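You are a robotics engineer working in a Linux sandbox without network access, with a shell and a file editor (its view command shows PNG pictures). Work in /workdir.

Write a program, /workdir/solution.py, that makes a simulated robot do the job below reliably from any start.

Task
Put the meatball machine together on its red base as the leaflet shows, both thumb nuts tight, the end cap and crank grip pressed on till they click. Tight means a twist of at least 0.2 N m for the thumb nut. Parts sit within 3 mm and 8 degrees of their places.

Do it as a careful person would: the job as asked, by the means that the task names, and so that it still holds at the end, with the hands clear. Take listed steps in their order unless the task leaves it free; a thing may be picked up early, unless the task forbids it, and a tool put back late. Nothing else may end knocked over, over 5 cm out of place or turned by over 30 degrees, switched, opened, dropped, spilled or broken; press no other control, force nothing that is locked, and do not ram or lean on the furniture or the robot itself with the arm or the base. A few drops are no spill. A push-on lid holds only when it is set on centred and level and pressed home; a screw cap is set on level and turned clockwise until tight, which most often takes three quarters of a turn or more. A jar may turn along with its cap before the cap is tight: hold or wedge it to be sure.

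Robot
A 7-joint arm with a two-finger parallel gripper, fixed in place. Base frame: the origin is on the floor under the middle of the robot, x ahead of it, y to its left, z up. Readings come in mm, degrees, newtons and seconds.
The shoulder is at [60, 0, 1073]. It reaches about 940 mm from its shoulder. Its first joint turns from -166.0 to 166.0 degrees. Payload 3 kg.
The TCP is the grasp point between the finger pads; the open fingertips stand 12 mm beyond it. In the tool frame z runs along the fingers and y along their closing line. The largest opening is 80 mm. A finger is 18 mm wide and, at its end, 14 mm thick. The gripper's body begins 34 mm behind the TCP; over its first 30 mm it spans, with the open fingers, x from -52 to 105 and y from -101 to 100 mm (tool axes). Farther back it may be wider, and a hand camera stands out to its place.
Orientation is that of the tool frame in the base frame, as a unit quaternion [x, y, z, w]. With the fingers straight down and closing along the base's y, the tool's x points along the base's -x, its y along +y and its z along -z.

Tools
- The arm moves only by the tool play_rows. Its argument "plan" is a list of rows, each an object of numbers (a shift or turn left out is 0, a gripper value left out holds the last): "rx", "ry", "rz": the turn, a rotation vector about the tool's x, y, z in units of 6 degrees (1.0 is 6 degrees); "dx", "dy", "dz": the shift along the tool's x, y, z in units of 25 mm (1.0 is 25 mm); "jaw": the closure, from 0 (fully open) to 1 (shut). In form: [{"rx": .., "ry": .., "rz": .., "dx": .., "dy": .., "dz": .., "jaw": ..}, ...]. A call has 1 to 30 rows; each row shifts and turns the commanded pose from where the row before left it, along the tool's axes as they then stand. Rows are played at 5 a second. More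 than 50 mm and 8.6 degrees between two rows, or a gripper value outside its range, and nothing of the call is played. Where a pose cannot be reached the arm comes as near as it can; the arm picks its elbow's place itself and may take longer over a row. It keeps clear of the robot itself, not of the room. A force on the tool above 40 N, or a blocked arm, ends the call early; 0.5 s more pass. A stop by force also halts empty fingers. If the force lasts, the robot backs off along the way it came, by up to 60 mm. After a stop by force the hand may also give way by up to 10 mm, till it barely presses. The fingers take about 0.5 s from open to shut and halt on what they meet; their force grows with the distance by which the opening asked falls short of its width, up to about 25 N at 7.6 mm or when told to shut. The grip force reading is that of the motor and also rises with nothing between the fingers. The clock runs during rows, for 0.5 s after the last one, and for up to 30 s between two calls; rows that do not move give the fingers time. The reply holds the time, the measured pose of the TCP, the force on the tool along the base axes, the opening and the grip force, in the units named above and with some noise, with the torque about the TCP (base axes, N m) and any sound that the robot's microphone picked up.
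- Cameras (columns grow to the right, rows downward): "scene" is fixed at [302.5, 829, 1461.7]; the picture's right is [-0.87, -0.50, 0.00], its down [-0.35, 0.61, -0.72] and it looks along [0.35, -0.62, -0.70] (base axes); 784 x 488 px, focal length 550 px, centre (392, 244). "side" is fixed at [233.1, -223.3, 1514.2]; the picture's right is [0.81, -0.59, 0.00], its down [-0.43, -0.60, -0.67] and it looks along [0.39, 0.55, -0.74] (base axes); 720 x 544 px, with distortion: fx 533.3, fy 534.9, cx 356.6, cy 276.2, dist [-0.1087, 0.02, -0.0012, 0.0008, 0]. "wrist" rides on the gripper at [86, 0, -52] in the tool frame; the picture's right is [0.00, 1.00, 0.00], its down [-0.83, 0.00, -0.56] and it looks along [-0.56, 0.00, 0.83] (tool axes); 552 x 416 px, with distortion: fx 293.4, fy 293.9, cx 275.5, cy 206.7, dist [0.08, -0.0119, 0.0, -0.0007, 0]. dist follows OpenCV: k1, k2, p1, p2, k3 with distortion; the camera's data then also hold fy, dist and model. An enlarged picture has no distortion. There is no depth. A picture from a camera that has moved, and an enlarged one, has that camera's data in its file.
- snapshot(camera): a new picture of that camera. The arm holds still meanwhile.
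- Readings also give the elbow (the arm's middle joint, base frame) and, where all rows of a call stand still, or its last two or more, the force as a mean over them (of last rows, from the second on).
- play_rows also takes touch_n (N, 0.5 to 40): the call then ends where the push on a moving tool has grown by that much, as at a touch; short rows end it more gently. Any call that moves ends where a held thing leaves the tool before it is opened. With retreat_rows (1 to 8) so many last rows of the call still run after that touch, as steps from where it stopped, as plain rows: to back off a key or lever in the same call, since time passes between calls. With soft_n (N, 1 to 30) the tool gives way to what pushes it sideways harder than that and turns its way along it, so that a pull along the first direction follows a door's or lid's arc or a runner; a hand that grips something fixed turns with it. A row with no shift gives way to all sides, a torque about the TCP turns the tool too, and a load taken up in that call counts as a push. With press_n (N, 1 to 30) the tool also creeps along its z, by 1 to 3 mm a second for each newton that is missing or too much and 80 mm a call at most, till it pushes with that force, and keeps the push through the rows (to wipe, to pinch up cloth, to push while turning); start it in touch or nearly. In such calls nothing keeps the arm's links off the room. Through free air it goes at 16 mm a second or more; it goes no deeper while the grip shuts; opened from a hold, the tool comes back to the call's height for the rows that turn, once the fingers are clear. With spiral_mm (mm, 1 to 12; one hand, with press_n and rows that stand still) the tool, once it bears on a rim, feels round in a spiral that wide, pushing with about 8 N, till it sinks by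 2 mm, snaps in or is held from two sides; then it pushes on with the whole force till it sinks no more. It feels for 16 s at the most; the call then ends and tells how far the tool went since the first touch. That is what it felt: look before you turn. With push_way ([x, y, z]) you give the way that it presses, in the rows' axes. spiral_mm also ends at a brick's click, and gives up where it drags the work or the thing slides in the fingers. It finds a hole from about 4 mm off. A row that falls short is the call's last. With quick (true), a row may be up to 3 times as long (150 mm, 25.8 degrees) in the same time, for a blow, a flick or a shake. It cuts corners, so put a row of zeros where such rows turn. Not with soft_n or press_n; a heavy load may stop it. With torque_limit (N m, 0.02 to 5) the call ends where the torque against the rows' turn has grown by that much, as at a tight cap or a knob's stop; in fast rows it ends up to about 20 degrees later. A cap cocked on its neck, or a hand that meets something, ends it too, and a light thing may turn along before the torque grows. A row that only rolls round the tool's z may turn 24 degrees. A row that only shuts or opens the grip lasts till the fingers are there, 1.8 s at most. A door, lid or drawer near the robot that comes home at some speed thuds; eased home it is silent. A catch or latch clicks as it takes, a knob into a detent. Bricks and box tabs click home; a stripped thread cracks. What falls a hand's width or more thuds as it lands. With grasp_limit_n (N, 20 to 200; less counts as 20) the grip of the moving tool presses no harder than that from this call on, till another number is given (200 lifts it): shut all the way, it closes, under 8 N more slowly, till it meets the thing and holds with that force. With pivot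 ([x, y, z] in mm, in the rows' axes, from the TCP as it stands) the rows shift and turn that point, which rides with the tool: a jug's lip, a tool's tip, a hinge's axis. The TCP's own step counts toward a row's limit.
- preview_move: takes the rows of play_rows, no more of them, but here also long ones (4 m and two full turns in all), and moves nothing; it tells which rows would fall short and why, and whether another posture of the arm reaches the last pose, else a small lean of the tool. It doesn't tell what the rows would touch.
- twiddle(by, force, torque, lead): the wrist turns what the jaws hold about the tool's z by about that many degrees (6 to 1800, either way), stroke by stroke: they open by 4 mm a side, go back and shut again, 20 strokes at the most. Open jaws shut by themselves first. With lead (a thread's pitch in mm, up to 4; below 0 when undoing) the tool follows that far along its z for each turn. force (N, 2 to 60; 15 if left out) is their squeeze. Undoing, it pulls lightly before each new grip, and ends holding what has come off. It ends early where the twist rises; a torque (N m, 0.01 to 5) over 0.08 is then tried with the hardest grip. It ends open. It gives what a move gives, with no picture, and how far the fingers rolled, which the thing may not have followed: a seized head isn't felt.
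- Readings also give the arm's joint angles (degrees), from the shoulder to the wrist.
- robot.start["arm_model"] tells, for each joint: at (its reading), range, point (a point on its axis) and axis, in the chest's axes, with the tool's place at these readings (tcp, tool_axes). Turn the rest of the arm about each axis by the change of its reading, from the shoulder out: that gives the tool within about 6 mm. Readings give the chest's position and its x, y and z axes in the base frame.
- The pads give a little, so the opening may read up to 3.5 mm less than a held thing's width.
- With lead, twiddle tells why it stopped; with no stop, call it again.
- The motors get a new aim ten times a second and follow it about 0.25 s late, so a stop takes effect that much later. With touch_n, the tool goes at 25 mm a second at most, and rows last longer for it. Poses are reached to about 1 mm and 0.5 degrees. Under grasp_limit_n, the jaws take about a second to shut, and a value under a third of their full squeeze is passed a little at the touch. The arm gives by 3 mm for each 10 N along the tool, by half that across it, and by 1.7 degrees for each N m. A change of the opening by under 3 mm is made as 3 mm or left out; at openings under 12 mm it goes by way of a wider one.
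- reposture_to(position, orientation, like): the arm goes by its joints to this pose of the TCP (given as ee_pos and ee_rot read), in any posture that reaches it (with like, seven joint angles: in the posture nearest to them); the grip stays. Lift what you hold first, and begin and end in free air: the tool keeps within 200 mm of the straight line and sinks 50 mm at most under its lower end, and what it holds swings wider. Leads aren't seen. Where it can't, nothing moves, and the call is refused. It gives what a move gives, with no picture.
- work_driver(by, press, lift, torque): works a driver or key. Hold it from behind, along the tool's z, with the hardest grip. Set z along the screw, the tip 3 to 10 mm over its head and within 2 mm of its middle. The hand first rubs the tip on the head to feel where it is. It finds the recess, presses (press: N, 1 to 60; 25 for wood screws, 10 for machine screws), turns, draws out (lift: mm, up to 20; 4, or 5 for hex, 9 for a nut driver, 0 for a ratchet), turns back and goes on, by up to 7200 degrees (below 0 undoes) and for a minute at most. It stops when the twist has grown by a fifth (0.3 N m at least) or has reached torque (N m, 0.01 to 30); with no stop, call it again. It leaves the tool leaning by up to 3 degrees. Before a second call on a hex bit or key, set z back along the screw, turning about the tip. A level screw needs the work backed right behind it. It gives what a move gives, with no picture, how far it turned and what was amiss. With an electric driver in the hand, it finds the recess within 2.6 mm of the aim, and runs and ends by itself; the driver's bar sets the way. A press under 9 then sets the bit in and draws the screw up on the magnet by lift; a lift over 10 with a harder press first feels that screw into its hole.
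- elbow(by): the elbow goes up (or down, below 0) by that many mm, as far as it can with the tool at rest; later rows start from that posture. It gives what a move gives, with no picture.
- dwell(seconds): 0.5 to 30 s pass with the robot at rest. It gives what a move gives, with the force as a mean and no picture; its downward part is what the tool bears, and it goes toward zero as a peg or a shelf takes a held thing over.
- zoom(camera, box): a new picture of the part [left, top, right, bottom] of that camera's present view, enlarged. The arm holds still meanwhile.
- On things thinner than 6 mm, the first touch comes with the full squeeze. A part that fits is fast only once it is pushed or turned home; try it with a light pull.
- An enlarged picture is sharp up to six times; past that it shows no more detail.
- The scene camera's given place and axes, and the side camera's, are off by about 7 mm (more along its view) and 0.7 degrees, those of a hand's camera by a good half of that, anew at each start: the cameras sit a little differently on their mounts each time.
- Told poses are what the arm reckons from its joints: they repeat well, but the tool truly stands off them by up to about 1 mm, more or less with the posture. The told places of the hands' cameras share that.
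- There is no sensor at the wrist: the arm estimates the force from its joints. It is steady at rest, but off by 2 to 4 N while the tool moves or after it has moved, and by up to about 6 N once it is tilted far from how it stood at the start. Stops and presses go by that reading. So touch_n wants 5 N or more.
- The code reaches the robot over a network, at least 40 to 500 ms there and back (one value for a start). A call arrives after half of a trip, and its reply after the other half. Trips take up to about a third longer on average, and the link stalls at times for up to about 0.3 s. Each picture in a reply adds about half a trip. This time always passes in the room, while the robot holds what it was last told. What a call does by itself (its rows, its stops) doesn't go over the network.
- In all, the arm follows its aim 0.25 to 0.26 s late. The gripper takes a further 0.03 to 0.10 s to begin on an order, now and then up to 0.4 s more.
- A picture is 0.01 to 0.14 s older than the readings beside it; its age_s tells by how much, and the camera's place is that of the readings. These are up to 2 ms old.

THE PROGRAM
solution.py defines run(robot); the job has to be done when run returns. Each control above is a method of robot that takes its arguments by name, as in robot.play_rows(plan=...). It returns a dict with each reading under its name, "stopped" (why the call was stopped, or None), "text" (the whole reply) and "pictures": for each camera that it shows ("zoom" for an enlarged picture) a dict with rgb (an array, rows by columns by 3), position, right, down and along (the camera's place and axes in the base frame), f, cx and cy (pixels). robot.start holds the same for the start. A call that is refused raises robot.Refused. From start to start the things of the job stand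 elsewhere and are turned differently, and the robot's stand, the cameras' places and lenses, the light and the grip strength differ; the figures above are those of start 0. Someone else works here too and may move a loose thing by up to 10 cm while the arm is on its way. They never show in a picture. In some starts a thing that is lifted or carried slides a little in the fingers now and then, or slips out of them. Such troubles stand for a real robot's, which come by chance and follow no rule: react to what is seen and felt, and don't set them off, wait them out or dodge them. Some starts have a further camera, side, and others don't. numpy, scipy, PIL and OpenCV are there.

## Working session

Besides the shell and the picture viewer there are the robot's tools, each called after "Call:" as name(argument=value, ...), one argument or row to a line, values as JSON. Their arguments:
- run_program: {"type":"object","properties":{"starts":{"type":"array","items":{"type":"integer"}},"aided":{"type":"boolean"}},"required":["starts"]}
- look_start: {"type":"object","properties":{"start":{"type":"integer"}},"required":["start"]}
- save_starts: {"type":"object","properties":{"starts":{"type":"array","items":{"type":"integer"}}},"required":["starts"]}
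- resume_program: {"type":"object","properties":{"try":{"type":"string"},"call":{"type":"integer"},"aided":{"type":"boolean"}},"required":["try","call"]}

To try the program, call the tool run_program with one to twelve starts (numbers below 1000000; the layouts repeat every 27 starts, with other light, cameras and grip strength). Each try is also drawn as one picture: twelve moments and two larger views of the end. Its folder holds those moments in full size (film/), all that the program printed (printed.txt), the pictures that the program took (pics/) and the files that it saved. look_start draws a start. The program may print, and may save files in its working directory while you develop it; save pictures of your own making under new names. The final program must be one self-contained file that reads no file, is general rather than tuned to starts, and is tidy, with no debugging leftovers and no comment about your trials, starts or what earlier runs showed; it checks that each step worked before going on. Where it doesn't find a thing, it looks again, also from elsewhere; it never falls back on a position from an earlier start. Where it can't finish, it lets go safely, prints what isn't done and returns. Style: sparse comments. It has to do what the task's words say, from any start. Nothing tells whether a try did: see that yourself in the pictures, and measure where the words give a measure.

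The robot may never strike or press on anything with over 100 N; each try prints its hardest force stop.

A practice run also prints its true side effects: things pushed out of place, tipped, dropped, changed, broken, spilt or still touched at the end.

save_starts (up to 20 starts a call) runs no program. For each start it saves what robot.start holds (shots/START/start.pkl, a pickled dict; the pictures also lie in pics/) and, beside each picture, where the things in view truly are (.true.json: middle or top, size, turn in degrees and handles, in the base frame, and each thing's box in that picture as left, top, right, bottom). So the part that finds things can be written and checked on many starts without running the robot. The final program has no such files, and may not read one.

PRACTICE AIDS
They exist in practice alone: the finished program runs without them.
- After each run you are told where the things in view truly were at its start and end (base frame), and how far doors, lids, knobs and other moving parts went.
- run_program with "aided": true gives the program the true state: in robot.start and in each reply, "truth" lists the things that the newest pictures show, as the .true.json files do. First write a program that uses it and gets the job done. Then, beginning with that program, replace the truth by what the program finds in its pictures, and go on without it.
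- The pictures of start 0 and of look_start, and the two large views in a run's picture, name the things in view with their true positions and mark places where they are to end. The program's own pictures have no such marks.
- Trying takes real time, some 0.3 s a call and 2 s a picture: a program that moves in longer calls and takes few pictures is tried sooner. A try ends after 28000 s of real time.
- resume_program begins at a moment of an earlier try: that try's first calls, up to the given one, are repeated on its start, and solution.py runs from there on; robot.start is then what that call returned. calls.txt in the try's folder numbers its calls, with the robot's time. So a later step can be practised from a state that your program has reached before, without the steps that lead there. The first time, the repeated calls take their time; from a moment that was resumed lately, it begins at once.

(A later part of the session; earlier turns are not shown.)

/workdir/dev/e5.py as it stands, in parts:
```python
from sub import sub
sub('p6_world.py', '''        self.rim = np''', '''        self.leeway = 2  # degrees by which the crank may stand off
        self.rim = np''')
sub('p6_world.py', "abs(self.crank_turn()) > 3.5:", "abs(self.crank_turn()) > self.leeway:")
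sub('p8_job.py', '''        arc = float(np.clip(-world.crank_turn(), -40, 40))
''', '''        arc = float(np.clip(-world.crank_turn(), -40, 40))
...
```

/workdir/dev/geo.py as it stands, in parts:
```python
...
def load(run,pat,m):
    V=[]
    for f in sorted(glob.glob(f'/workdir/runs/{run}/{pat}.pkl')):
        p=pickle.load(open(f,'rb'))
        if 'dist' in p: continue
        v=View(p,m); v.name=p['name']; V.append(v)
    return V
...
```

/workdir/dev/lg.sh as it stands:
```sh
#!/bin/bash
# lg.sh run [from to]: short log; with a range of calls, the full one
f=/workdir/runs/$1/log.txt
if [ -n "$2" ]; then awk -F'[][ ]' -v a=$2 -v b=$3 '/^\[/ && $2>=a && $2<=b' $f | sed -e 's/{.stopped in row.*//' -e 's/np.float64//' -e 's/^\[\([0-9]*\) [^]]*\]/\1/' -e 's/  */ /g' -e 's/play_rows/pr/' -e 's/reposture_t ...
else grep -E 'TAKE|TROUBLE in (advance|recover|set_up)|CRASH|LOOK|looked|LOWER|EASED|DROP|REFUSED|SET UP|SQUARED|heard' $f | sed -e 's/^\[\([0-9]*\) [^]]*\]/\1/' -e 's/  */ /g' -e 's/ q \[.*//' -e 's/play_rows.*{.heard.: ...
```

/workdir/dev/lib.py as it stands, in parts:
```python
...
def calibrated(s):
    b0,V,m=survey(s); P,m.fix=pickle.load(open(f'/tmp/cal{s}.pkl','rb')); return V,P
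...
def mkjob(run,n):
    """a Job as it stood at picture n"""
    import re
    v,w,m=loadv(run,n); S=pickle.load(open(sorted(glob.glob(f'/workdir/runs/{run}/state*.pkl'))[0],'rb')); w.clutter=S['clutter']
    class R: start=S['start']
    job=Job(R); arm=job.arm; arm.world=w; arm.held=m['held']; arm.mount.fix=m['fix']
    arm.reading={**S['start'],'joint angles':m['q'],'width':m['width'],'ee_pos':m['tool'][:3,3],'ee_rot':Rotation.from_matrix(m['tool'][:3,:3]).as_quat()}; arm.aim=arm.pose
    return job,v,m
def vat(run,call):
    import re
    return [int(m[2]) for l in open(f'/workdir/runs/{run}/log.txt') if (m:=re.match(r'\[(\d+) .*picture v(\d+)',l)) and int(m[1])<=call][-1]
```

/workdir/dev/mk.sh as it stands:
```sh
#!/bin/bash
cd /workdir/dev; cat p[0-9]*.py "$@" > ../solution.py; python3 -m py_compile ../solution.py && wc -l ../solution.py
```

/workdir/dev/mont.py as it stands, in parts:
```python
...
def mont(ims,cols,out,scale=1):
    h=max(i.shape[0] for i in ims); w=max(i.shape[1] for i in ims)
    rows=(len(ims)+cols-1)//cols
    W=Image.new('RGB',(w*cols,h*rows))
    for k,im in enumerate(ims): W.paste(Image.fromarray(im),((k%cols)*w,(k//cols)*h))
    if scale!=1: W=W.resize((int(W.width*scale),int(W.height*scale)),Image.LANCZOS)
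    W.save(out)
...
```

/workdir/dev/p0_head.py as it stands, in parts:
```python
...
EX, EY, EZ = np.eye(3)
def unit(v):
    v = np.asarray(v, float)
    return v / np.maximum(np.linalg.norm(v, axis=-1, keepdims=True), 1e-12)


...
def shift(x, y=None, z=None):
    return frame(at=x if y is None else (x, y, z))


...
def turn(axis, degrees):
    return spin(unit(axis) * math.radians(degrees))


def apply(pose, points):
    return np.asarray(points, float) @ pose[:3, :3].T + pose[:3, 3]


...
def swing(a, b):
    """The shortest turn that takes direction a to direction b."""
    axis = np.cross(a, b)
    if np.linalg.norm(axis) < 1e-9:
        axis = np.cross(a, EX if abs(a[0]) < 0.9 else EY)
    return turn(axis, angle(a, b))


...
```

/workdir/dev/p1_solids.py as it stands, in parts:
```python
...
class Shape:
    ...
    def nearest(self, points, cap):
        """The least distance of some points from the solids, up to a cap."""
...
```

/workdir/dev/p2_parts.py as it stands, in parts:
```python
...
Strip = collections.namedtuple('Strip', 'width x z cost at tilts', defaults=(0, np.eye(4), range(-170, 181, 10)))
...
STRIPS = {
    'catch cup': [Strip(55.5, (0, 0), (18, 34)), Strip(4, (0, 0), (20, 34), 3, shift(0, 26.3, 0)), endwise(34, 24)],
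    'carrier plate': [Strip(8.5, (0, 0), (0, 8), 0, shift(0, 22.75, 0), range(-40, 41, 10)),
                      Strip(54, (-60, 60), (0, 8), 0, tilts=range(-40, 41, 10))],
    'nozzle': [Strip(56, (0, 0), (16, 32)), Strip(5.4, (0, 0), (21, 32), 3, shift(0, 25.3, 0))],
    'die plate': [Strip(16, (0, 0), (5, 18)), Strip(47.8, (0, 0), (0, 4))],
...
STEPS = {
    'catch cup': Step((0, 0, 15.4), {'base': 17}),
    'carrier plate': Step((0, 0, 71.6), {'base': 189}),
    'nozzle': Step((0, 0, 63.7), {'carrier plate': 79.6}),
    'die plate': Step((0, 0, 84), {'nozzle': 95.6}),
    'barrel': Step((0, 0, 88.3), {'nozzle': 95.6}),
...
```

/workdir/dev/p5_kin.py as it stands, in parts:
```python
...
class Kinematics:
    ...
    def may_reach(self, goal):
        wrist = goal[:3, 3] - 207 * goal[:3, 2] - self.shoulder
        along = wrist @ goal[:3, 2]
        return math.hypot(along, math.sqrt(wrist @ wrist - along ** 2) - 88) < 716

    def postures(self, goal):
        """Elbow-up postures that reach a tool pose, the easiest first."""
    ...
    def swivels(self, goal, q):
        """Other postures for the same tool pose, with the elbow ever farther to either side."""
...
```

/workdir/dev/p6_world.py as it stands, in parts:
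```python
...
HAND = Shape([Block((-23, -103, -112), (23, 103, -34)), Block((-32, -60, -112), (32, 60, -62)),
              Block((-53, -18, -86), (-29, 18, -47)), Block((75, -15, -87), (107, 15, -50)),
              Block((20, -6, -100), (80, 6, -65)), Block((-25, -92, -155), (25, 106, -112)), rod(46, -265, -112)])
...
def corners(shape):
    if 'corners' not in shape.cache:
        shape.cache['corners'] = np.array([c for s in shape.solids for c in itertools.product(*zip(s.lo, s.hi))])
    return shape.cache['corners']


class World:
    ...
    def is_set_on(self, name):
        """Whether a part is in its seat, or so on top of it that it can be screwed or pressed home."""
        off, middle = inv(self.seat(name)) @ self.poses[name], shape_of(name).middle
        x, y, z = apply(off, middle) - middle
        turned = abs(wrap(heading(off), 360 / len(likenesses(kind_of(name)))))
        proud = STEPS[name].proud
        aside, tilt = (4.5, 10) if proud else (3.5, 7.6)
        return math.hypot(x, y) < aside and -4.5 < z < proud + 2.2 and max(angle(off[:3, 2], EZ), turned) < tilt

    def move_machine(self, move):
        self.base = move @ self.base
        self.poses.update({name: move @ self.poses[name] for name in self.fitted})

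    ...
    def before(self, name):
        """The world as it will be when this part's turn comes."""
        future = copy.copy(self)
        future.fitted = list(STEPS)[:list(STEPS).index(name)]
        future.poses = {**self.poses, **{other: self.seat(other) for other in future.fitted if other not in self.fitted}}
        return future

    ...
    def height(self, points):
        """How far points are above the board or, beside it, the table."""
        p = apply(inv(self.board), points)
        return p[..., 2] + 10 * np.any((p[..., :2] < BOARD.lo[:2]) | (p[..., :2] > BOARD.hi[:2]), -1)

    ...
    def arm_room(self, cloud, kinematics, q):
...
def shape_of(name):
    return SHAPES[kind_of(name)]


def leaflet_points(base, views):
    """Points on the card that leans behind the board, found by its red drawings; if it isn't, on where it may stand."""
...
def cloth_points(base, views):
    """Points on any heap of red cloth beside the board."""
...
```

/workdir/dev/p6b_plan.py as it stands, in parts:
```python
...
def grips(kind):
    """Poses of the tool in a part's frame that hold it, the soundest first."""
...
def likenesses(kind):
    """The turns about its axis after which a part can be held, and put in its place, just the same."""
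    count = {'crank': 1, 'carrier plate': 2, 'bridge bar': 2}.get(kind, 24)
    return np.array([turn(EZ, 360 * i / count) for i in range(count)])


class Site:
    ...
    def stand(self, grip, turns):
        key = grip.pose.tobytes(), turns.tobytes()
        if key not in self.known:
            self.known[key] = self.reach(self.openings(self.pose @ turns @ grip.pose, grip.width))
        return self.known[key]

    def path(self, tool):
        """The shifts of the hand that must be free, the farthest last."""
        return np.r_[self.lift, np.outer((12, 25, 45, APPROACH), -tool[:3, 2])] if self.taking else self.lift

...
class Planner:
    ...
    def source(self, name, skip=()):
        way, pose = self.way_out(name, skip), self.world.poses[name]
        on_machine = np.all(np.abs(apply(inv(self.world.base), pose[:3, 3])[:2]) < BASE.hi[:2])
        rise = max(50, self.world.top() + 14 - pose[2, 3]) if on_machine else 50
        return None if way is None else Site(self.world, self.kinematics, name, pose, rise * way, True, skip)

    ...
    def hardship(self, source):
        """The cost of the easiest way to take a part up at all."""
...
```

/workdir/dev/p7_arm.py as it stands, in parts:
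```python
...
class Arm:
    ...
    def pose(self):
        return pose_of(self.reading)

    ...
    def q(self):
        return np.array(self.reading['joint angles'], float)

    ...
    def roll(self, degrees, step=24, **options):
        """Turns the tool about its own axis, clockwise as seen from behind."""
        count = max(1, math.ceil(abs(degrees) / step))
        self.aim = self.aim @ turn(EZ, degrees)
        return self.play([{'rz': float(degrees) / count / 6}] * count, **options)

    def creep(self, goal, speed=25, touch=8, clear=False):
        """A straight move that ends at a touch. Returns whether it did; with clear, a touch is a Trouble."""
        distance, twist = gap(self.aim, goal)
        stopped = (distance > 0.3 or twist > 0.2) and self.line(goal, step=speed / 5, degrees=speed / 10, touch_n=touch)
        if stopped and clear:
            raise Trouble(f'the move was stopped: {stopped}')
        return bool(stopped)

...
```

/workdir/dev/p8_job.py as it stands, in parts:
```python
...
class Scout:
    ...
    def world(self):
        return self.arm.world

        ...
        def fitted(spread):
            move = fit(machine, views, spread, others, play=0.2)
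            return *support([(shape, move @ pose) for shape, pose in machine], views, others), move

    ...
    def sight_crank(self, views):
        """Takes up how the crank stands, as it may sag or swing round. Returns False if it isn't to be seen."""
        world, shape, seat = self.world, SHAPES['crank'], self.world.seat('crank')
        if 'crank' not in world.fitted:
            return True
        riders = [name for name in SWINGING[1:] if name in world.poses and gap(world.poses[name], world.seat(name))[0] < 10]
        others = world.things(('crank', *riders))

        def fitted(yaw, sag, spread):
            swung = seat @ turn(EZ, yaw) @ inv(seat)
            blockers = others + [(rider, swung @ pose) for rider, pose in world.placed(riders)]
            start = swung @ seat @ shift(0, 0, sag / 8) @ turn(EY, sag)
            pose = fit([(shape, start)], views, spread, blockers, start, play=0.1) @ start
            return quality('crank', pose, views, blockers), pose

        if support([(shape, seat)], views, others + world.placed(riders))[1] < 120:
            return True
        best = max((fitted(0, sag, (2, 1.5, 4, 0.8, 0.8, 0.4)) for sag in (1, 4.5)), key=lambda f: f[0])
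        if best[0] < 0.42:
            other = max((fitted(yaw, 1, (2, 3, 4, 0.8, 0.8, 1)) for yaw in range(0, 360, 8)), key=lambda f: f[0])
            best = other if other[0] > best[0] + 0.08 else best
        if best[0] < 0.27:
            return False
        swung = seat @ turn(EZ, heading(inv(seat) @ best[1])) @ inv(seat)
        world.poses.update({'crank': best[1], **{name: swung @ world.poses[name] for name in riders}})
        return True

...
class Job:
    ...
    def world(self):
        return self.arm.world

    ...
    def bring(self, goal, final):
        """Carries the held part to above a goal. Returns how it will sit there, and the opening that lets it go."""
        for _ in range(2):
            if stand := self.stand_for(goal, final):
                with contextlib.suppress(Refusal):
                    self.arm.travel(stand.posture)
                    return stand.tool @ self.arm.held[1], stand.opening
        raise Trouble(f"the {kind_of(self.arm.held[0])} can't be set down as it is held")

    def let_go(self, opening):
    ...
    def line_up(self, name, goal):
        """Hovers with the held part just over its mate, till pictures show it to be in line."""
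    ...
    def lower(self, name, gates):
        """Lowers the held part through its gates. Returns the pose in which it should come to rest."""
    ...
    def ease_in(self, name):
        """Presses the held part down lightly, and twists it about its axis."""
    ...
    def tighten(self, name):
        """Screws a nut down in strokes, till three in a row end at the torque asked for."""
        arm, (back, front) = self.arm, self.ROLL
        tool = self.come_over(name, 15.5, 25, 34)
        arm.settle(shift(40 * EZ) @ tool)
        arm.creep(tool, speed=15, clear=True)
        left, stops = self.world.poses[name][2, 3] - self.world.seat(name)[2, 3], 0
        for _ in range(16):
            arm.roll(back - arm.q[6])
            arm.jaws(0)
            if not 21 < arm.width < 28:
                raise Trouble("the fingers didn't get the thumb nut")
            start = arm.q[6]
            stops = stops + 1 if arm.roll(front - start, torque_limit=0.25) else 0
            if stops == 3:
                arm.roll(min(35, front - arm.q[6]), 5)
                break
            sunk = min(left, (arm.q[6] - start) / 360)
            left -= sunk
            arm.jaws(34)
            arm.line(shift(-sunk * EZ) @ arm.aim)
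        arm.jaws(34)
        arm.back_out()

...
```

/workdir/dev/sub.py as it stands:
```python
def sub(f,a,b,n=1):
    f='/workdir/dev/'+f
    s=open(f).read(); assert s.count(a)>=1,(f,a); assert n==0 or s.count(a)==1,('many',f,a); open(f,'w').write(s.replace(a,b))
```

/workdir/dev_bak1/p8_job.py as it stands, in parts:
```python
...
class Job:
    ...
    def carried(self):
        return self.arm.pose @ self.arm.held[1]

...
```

```bash
cd /workdir/dev; cat > /tmp/e.py <<'E'
import sys; sys.path.insert(0,'/workdir/dev')
from sub import sub
sub('p6_world.py','''        aside, tilt = (4.5, 10) if proud else (3.5, 7.6)
        return math.hypot(x, y) < aside and -4.5 < z < proud + 2.2 and''','''        aside, tilt = (7, 10) if proud else (3.5, 7.6)
        return math.hypot(x, y) < aside and -aside - 1 < z < proud + 2.2 and''')
sub('p8_job.py','''            start = swung @ seat @ shift(0, 0, sag / 8) @ turn(EY, sag)
''','''            start = swung @ seat @ shift(sag / 4, 0, sag / 8) @ turn(EY, sag)
''')
sub('p8_job.py','''        best = max((fitted(0, sag, (2, 1.5, 4, 0.8, 0.8, 0.4)) for sag in (1, 4.5)), key=lambda f: f[0])
''','''        sags, unsure = ((3,), 0.4) if 'end cap' in world.fitted else ((1, 4.5), 1.5)
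        best = max((fitted(0, sag, (2, unsure, 4, 1.2, 0.9, 0.4)) for sag in sags), key=lambda f: f[0])
''')
sub('p8_job.py','''        for _ in range(2):
            gates = self.line_up(name, goal)
            seat = self.lower(name, gates)
            if arm.carried[2, 3] > seat[2, 3] + 1.2:
                self.ease_in(name)
            if arm.carried[2, 3] < seat[2, 3] + 2:
''','''        for farther in (0, 0, 2, -2):  # pictures are least sure along the line of sight
            gates = self.line_up(name, goal)
            nudge = shift(farther * unit((arm.pose @ arm.camera)[:3, 2] * (1, 1, 0)))
            arm.creep(nudge @ arm.aim, clear=True)
            seat = self.lower(name, [nudge @ gate for gate in gates])
            if arm.carried[2, 3] > seat[2, 3] + 1.2:
                self.ease_in(name)
            if arm.carried[2, 3] < max(seat[2, 3], self.world.seat(name)[2, 3] + STEPS[name].proud) + 2:
''')
sub('p8_job.py','''        """Screws a nut down in strokes, till three in a row end at the torque asked for."""''','''        """Screws a nut down in strokes, till several in a row end early at the torque asked for."""''')
sub('p8_job.py','''        for _ in range(16):
            arm.roll(back''','''        for _ in range(18):
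            arm.roll(back''')
sub('p8_job.py','''            stops = stops + 1 if arm.roll(front - start, torque_limit=0.25) else 0
            if stops == 3:
''','''            stopped = arm.roll(front - start, torque_limit=0.25)
            stops = stops + (1 if arm.q[6] - start < 45 else 0.5) if stopped else 0
            if stops >= 3:
''')
E
python /tmp/e.py; ./mk.sh d_log.py; cd ..; dev/lg.sh 020_start29 | head -5; grep -l "no way was found to take the feed" runs/*/printed.txt; ls runs | tr '\n' ' '
```

```text
2421 ../solution.py
53 SET UP [400.4 485.1 750.6] -44.94362407424524 missing []
53 TAKE carrier plate aside cost 2.2 w 8.5 open 22 tau 0 (-0.2 -107.9 14.0 | -0.1 9.4 yaw 180)
57 NOT TAKEN
57 TAKE catch cup final cost 0.7 w 55.5 open 70 tau 0 (-141.9 -177.9 0.1 | -0.0 0.0 yaw 45)
78 L0.9
001_start0 003_start9 004_start0 004_start9 005_start0 005_start5 006_start0 006_start9 007_start1 007_start10 007_start11 007_start12 007_start13 007_start2 007_start3 007_start4 007_start5 007_start6 007_start7 007_start8 008_start0 008_start1 008_start4 008_start8 009_start5 009_start9 010_start5 011_start5 012_start5 013_start5 014_start5 015_start5 016_start5 017_start5 018_start5 019_start27 019_start36 020_start29 020_start30 021_start31 021_start33 021_start34 021_start35 022_start37 022_start38 022_start39 022_start40 023_start54 023_start59 023_start63 023_start65 
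```

```bash
cd /workdir/dev; cat t_plan.py; python - <<'E'
from lib import *
V,P=calibrated(1); b=P[0]; F=pickle.load(open('/tmp/found1.pkl','rb'))
for n,T in F.items():
    R=inv(b)@T; print(n,apply(R,shape_of(n).middle).round(),R[:3,2].round(2))
S=pickle.load(open('/workdir/shots/1/start.pkl','rb')); K=Kinematics(S); print(apply(inv(b),K.shoulder))
T=F['feed spindle']
for z in (0,30,60,99,120): p=apply(T,(0,0,z)); print(z,apply(inv(b),p).round(),np.linalg.norm(p-K.shoulder).round())
mont([cv2.resize(v.rgb,(640,480),interpolation=cv2.INTER_AREA) for v in V[:3]]+[S['pictures']['scene']['rgb'][...,:3]],2,'/tmp/m.png')
E
```

```text
from lib import *
for s in map(int,sys.argv[1:]):
    V,P=calibrated(s); b=P[0]; w=World(b); w.poses=pickle.load(open(f'/tmp/found{s}.pkl','rb')); w.clutter=np.r_[cloth_points(b,V[:6]),leaflet_points(b,V[:6])]
    if 'feed spindle' not in w.poses: w.poses['feed spindle']=b@shift(-230,-35,0)
    K=Kinematics(pickle.load(open(f'/workdir/shots/{s}/start.pkl','rb'))); pl=Planner(w,K); o=f'{s}:'
    def show(p):
        g=p.grip.pose
        w.poses[p.name]=p.goal
        return f' {"" if p.final else "ASIDE-"}{p.name.split()[-1][:4]} {p.cost:.1f}/t{angle(g[:3,2],-EZ):.0f}'+('*' if p.lift[2]<49.9 else '')+(f'w{p.grip.width}' if p.grip.cost>4 else '')
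    t0=time.time(); shut=pl.shut_in(); o+=str({k:round(float(v),1) for k,v in shut.items()})+'(%.0fs)'%(time.time()-t0)
    for n,(at,entry,_) in STEPS.items():
        t0=time.time(); goal=b@shift(at); top=max(apply(inv(b),w.cloud(w.loose())[:-len(w.clutter)])[:,2].max(),0)+12
        for m in list(shut):
            src=pl.source(m)
            if m==n: del shut[m]
            elif pl.hardship(src)<shut[m]-2 and (p:=pl.lay_aside(src)): o+=' EARLY'+show(p); del shut[m]
        for k in range(4):
            p=pl.next_move(n)
            if not p: o+=f' [{n} NONE]'; w.poses[n]=goal; break
            o+=show(p)
            if p.final: break
        if time.time()-t0>16: o+='(%.0fs)'%(time.time()-t0)
        w.fitted.append(n)
    print(o,flush=True)
carrier plate [  -0. -107.   15.] [-0.  0.  1.]
bridge bar [   0. -173.   15.] [-0.   -0.03  1.  ]
hopper [-170.   50.   16.] [-0. -0.  1.]
die plate [-241. -206.    5.] [-0.01 -0.33  0.94]
nozzle [-323.  -31.   16.] [-0. -0.  1.]
barrel [-150.  -45.   27.] [-0. -0.  1.]
catch cup [-140. -209.   13.] [-0.   -0.3   0.96]
bearing bush [269.  67.  11.] [-0. -0.  1.]
thumb nut 1 [284. -53.   7.] [-0. -0.  1.]
thumb nut 2 [ 216. -108.    7.] [-0. -0.  1.]
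end cap [ 300. -145.    8.] [-0. -0.  1.]
crank grip [ 286. -227.    1.] [-0.65 -0.76  0.05]
crank [ 121. -151.   17.] [-0. -0.  1.]
feed spindle [-168.  163.    7.] [-0.84  0.53 -0.05]
[ 251.59 -633.75  322.56]
0 [-117.  131.   10.] 904.0
30 [-142.  147.    9.] 929.0
60 [-168.  163.    7.] 954.0
99 [-201.  183.    5.] 987.0
120 [-218.  195.    4.] 1004.0
```

View /tmp/m.png

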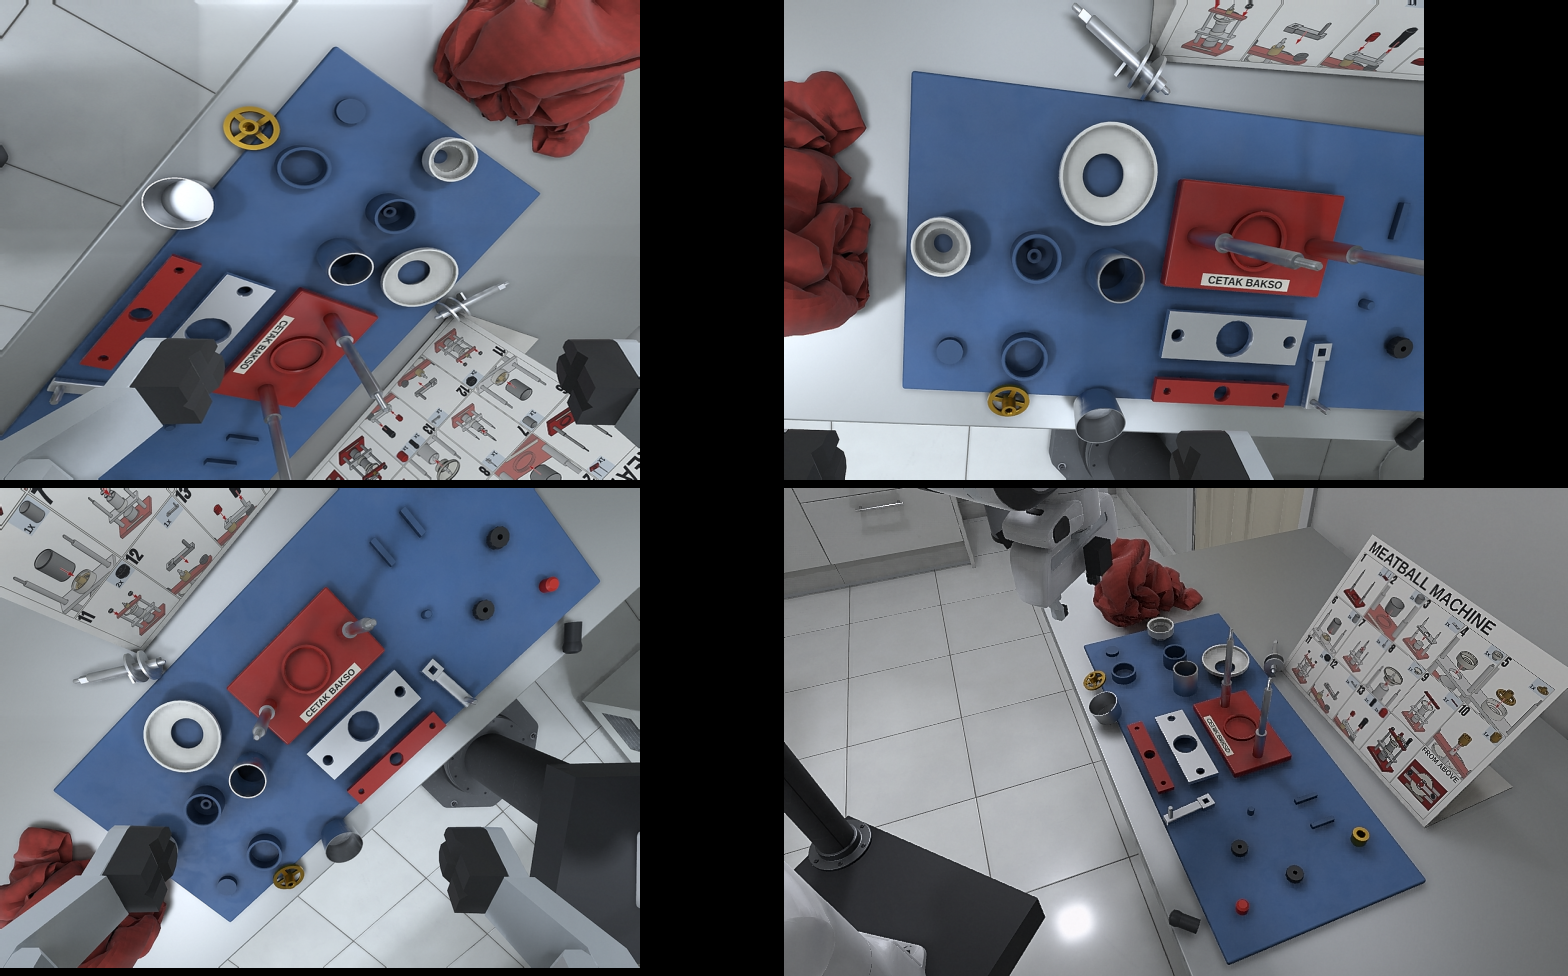

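```bash
cd /workdir/dev; cat > /tmp/a.py <<'E'
import sys; sys.path.insert(0,'/workdir/dev')
from lib import *
s=1
V,P=calibrated(s); b=P[0]; w=World(b); w.poses=pickle.load(open(f'/tmp/found{s}.pkl','rb')); w.clutter=np.r_[cloth_points(b,V[:6]),leaflet_points(b,V[:6])]
K=Kinematics(pickle.load(open(f'/workdir/shots/{s}/start.pkl','rb')))
name='feed spindle'; T=w.poses[name]
for z in (6,30):
  mid=apply(T,(0,0,z))
  cloud=w.cloud((name,'hopper','barrel')); cloud=cloud[(np.linalg.norm(cloud-mid,axis=1)<330)&(w.height(cloud)>2)]
  AZ=range(-120,21,10)
  print('   ',*['%7d'%a for a in AZ])
  for tilt in range(16,73,6):
    o=[]
    for az in AZ:
        back=(w.base@turn(EZ,az)@turn(EY,tilt))[:3,2]
        best=None
        for roll in range(0,360,20):
            tool=shift(mid+7*back)@swing(EZ,-back)@turn(EZ,roll)
            if not K.may_reach(tool): break
            r=min(HAND.nearest(apply(inv(tool),cloud),20),w.height(apply(tool,corners(HAND))).min())
            if best is None or r>best[0]:
                qs=K.postures(tool)
                if qs: best=(r,max(w.arm_room(cloud,K,q) for q in [qs[0],*K.swivels(tool,qs[0])]))
        o.append('      .' if best is None else '%3.0f/%3.0f'%best)
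    print('%3d'%tilt,*o)
E
python /tmp/a.py
```

```text
       -120    -110    -100     -90     -80     -70     -60     -50     -40     -30     -20     -10       0      10      20
 16       .       .       .       .       .       .       .       .       .       .       .       .       .       .       .
 22       .       .       .  20/-31  20/-33  19/-31  15/-32  11/-33   9/-36       .       .       .       .       .       .
 28       .       .  20/-20  17/-23   4/-24  -3/-20  -1/-21  10/-24   4/-26   0/-31       .       .       .       .       .
 34       .   8/ -8  16/-14   8/-15 -12/-13 -26/ -7 -21/ -8  -3/-12   3/-13  -2/-24  -7/-35       .       .       .       .
 40       .  -0/ -3   8/-10   4/-10 -19/ -4 -42/  4 -31/  3  -8/ -8   2/ -3  -4/-15  -8/-25       .       .       .       .
 46       .  -8/  1  -2/ -9  -1/ -5 -20/  1 -45/ 10 -33/ 12  -9/ 10  -0/  3  -8/-12 -14/-23 -16/ -3       .       .       .
 52  -1/ 22 -12/  5 -10/ -8  -8/ -8 -20/-21 -45/ -1 -33/  3  -9/ -0 -10/-32 -11/-33 -15/-10 -16/-12       .       .       .
 58  -8/ 24 -13/  2 -16/-10 -14/-18 -20/ -5 -45/-17 -33/-21  -9/-12 -19/-37 -19/-20 -15/ -1 -22/-20       .       .       .
 64       . -15/  4 -21/ -8 -21/-19 -22/ -6 -44/-48 -34/-42 -17/-30 -27/-20 -26/ -4 -19/-10 -22/-28       .       .       .
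 70       . -23/ -6 -23/  0 -23/-12 -23/ -7 -43/-71 -36/-52 -23/-11 -32/ -8 -30/  3 -23/-20 -23/-35       .       .       .
       -120    -110    -100     -90     -80     -70     -60     -50     -40     -30     -20     -10       0      10      20
 16       .       .       .       .       .       .       .       .       .       .       .       .       .       .       .
 22       .       .       .       .       .       .       .       .       .       .       .       .       .       .       .
 28       .       .       .       .       .       .  10/-36       .       .       .       .       .       .       .       .
 34       .       .       .  20/-20  10/-23  -6/-25 -10/-25   1/-29   3/-36       .       .       .       .       .       .
 40       .       .   8/-10  15/-18   1/-19 -24/-17 -32/-15 -12/-19  -6/-25 -12/-33       .       .       .       .       .
 46       .       .   2/ -9   7/-18  -2/-16 -30/-10 -44/ -8 -16/-13  -6/-16 -13/-27       .       .       .       .       .
 52       .       .  -5/-10  -1/-20  -2/-23 -30/ -7 -44/ -4 -16/ -6  -8/-34 -17/-40 -22/-25       .       .       .       .
 58       .       . -11/-14  -9/-27  -9/-18 -30/-22 -44/-17 -16/ -8 -10/-34 -18/-41 -23/-14       .       .       .       .
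 64       .       . -17/-11 -17/-30 -17/-26 -30/-41 -44/-53 -17/-33 -17/-47 -19/-26 -21/ -1       .       .       .       .
 70       .       . -24/ -9 -24/-23 -24/-28 -33/-30 -46/-43 -24/-39 -24/-30 -24/-11 -23/ -2       .       .       .       .
```

```bash
cd /workdir/dev; cat > /tmp/a.py <<'E'
import sys; sys.path.insert(0,'/workdir/dev')
from lib import *
def slid(w,by,dy=0):
    f=copy.copy(w); f.poses=dict(w.poses); f.move_machine(w.base@shift(by,dy,0)@inv(w.base)); return f
s=1
V,P=calibrated(s); b=P[0]; w=World(b); w.poses=pickle.load(open(f'/tmp/found{s}.pkl','rb')); w.clutter=np.r_[cloth_points(b,V[:6]),leaflet_points(b,V[:6])]
K=Kinematics(pickle.load(open(f'/workdir/shots/{s}/start.pkl','rb')))
name='feed spindle'
for label,w0 in (('start',w),('due',w.before(name))):
  for by in (45,70,-45,-105):
    t=time.time(); pl=Planner(slid(w0,by),K)
    print(label,by,[round(pl.hardship(pl.source(name,sk)),1) for sk in ((),('hopper',))],'%.0fs'%(time.time()-t),flush=True)
run='023_start65'
job,v,m=mkjob(run,vat(run,436)); w=job.world; K=job.arm.kinematics; name='bearing bush'
for by in (45,70,-45,-105):
    t=time.time(); pl=Planner(slid(w,by),K)
    print(by,round(pl.hardship(pl.source(name)),1),'%.0fs'%(time.time()-t),flush=True)
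E
python /tmp/a.py
```

```text
start 45 [inf, np.float64(16.2)] 4s
start 70 [inf, np.float64(14.7)] 2s
start -45 [inf, inf] 2s
start -105 [inf, inf] 2s
due 45 [inf, np.float64(16.2)] 2s
due 70 [inf, np.float64(17.3)] 2s
due -45 [inf, inf] 2s
due -105 [inf, inf] 2s
45 inf 1s
70 inf 0s
-45 inf 0s
-105 inf 0s
```

```bash
cd /workdir/dev; cat > /tmp/a.py <<'E'
import sys; sys.path.insert(0,'/workdir/dev')
from lib import *
def slid(w,by,dy=0):
    f=copy.copy(w); f.poses=dict(w.poses); f.move_machine(w.base@shift(by,dy,0)@inv(w.base)); return f
s=1
V,P=calibrated(s); b=P[0]; w=World(b); w.poses=pickle.load(open(f'/tmp/found{s}.pkl','rb')); w.clutter=np.r_[cloth_points(b,V[:6]),leaflet_points(b,V[:6])]
K=Kinematics(pickle.load(open(f'/workdir/shots/{s}/start.pkl','rb')))
name='feed spindle'
STRIPS[name]+= [Strip(6,(0,0),(3,9),8)]
c=apply(inv(b),w.clutter); k=(c[:,2]<0)&(c[:,1]>100); print('leaflet foot',c[k][c[k,0].argmin()],c[k][c[k,0].argmax()])
for by in (0,45,70):
    f=slid(w.before(name),by); pl=Planner(f,K); src=pl.source(name,('hopper',)); n=0
    for g in grips(name):
        st=src.stand(g,likenesses(name))
        if st:
            T=inv(b)@st.tool; n+=1
            if n<9: print(by,'w',g.width,'g %.1f stand %.1f'%(g.cost,st.cost),'open',st.opening,'at',g.pose[:3,3].round(),'tool',T[:3,3].round(),T[:3,2].round(2),'y',T[:3,1].round(2),st.posture.round())
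    print(by,n)
E
python /tmp/a.py
```

```text
leaflet foot [-133.94  163.86   -2.54] [293.68 182.27  -9.46]
0 0
45 w 51 g 10.9 stand 5.3 open 65 at [ 4. -3. 29.] tool [-144.  143.   12.] [-0.02  0.55 -0.84] y [0.97 0.22 0.12] [  98.   65.  -33.   73.   22.   21. -169.]
45 w 51 g 11.0 stand 4.8 open 65 at [ 4. -5. 27.] tool [-143.  141.   12.] [-0.02  0.55 -0.84] y [0.97 0.22 0.12] [ 101.   67.  -37.   73.   30.   22. -173.]
45 w 51 g 11.0 stand 4.4 open 65 at [ 3. -5. 27.] tool [-142.  141.   12.] [-0.17  0.51 -0.85] y [ 0.98  0.21 -0.06] [  94.   62.  -28.   75.   39.   18. -183.]
45 w 51 g 11.0 stand 3.6 open 65 at [ 3. -6. 26.] tool [-142.  139.   12.] [-0.17  0.51 -0.85] y [ 0.98  0.21 -0.06] [  94.   62.  -26.   76.   38.   18. -183.]
45 w 51 g 11.0 stand 3.5 open 65 at [ 6. -4. 28.] tool [-144.  143.   14.] [-0.02  0.55 -0.84] y [0.97 0.22 0.12] [ 102.   67.  -38.   72.   31.   23. -174.]
45 w 51 g 11.0 stand 4.4 open 65 at [ 4. -6. 26.] tool [-143.  139.   12.] [-0.02  0.55 -0.84] y [0.97 0.22 0.12] [ 101.   66.  -36.   74.   29.   21. -172.]
45 6
70 w 51 g 10.8 stand 6.6 open 56 at [ 3.  1. 33.] tool [-145.  149.   11.] [-0.06  0.68 -0.73] y [0.97 0.22 0.12] [  99.   65.  -32.   80.   13.    4. -160.]
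70 w 51 g 10.8 stand 3.8 open 65 at [ 5.  1. 33.] tool [-145.  149.   14.] [-0.06  0.68 -0.73] y [0.97 0.22 0.12] [  99.   65.  -32.   80.   14.    4. -161.]
70 w 51 g 10.8 stand 6.6 open 56 at [ 3. -1. 31.] tool [-144.  147.   11.] [-0.06  0.68 -0.73] y [0.97 0.22 0.12] [  99.   65.  -31.   81.   12.    4. -159.]
70 w 51 g 10.9 stand 2.9 open 65 at [ 5.  0. 32.] tool [-145.  147.   14.] [-0.06  0.68 -0.73] y [0.97 0.22 0.12] [  99.   65.  -32.   81.   12.    4. -159.]
70 w 51 g 10.9 stand 3.9 open 65 at [ 3. -2. 30.] tool [-143.  145.   12.] [-0.17  0.51 -0.85] y [ 0.98  0.21 -0.06] [  91.   62.  -24.   74.   33.   18. -180.]
70 w 51 g 10.9 stand 5.2 open 59 at [ 5.  3. 35.] tool [-146.  151.   14.] [-0.06  0.68 -0.73] y [0.97 0.22 0.12] [  99.   66.  -32.   79.   16.    5. -162.]
70 w 51 g 10.9 stand 3.2 open 65 at [ 4. -3. 29.] tool [-144.  143.   12.] [-0.02  0.55 -0.84] y [0.97 0.22 0.12] [  86.   60.  -16.   73.  -10.   20. -150.]
70 w 51 g 10.9 stand 2.4 open 65 at [ 5. -1. 31.] tool [-144.  145.   14.] [-0.06  0.68 -0.73] y [0.97 0.22 0.12] [  99.   64.  -31.   81.   11.    4. -158.]
70 19
```

```bash
cd /workdir; ls; ls dev; wc -l dev/p*.py; cat dev/mk.sh
```

```text
__pycache__
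dev
dev_bak1
pics
runs
shots
solution.py
start0
t1.py
t2.py
d_exp.py
d_leaf.py
d_log.py
d_survey.py
e1.py
e2.py
e3.py
e4.py
e5.py
geo.py
lg.sh
lib.py
mk.sh
mont.py
ortho.py
p0_head.py
p1_solids.py
p2_parts.py
p3_view.py
p4a_base.py
p4b_fit.py
p4c_search.py
p5_kin.py
p6_world.py
p6b_plan.py
p7_arm.py
p8_job.py
shapes0.py
sub.py
t.py
t_cal.py
t_det.py
t_or.py
t_plan.py
t_tr.py
t_true.py
xlib.py
    83 dev/p0_head.py
   195 dev/p1_solids.py
   137 dev/p2_parts.py
   107 dev/p3_view.py
    33 dev/p4a_base.py
    99 dev/p4b_fit.py
   231 dev/p4c_search.py
   101 dev/p5_kin.py
   172 dev/p6_world.py
   233 dev/p6b_plan.py
   263 dev/p7_arm.py
   634 dev/p8_job.py
  2288 total
#!/bin/bash
cd /workdir/dev; cat p[0-9]*.py "$@" > ../solution.py; python3 -m py_compile ../solution.py && wc -l ../solution.py
```

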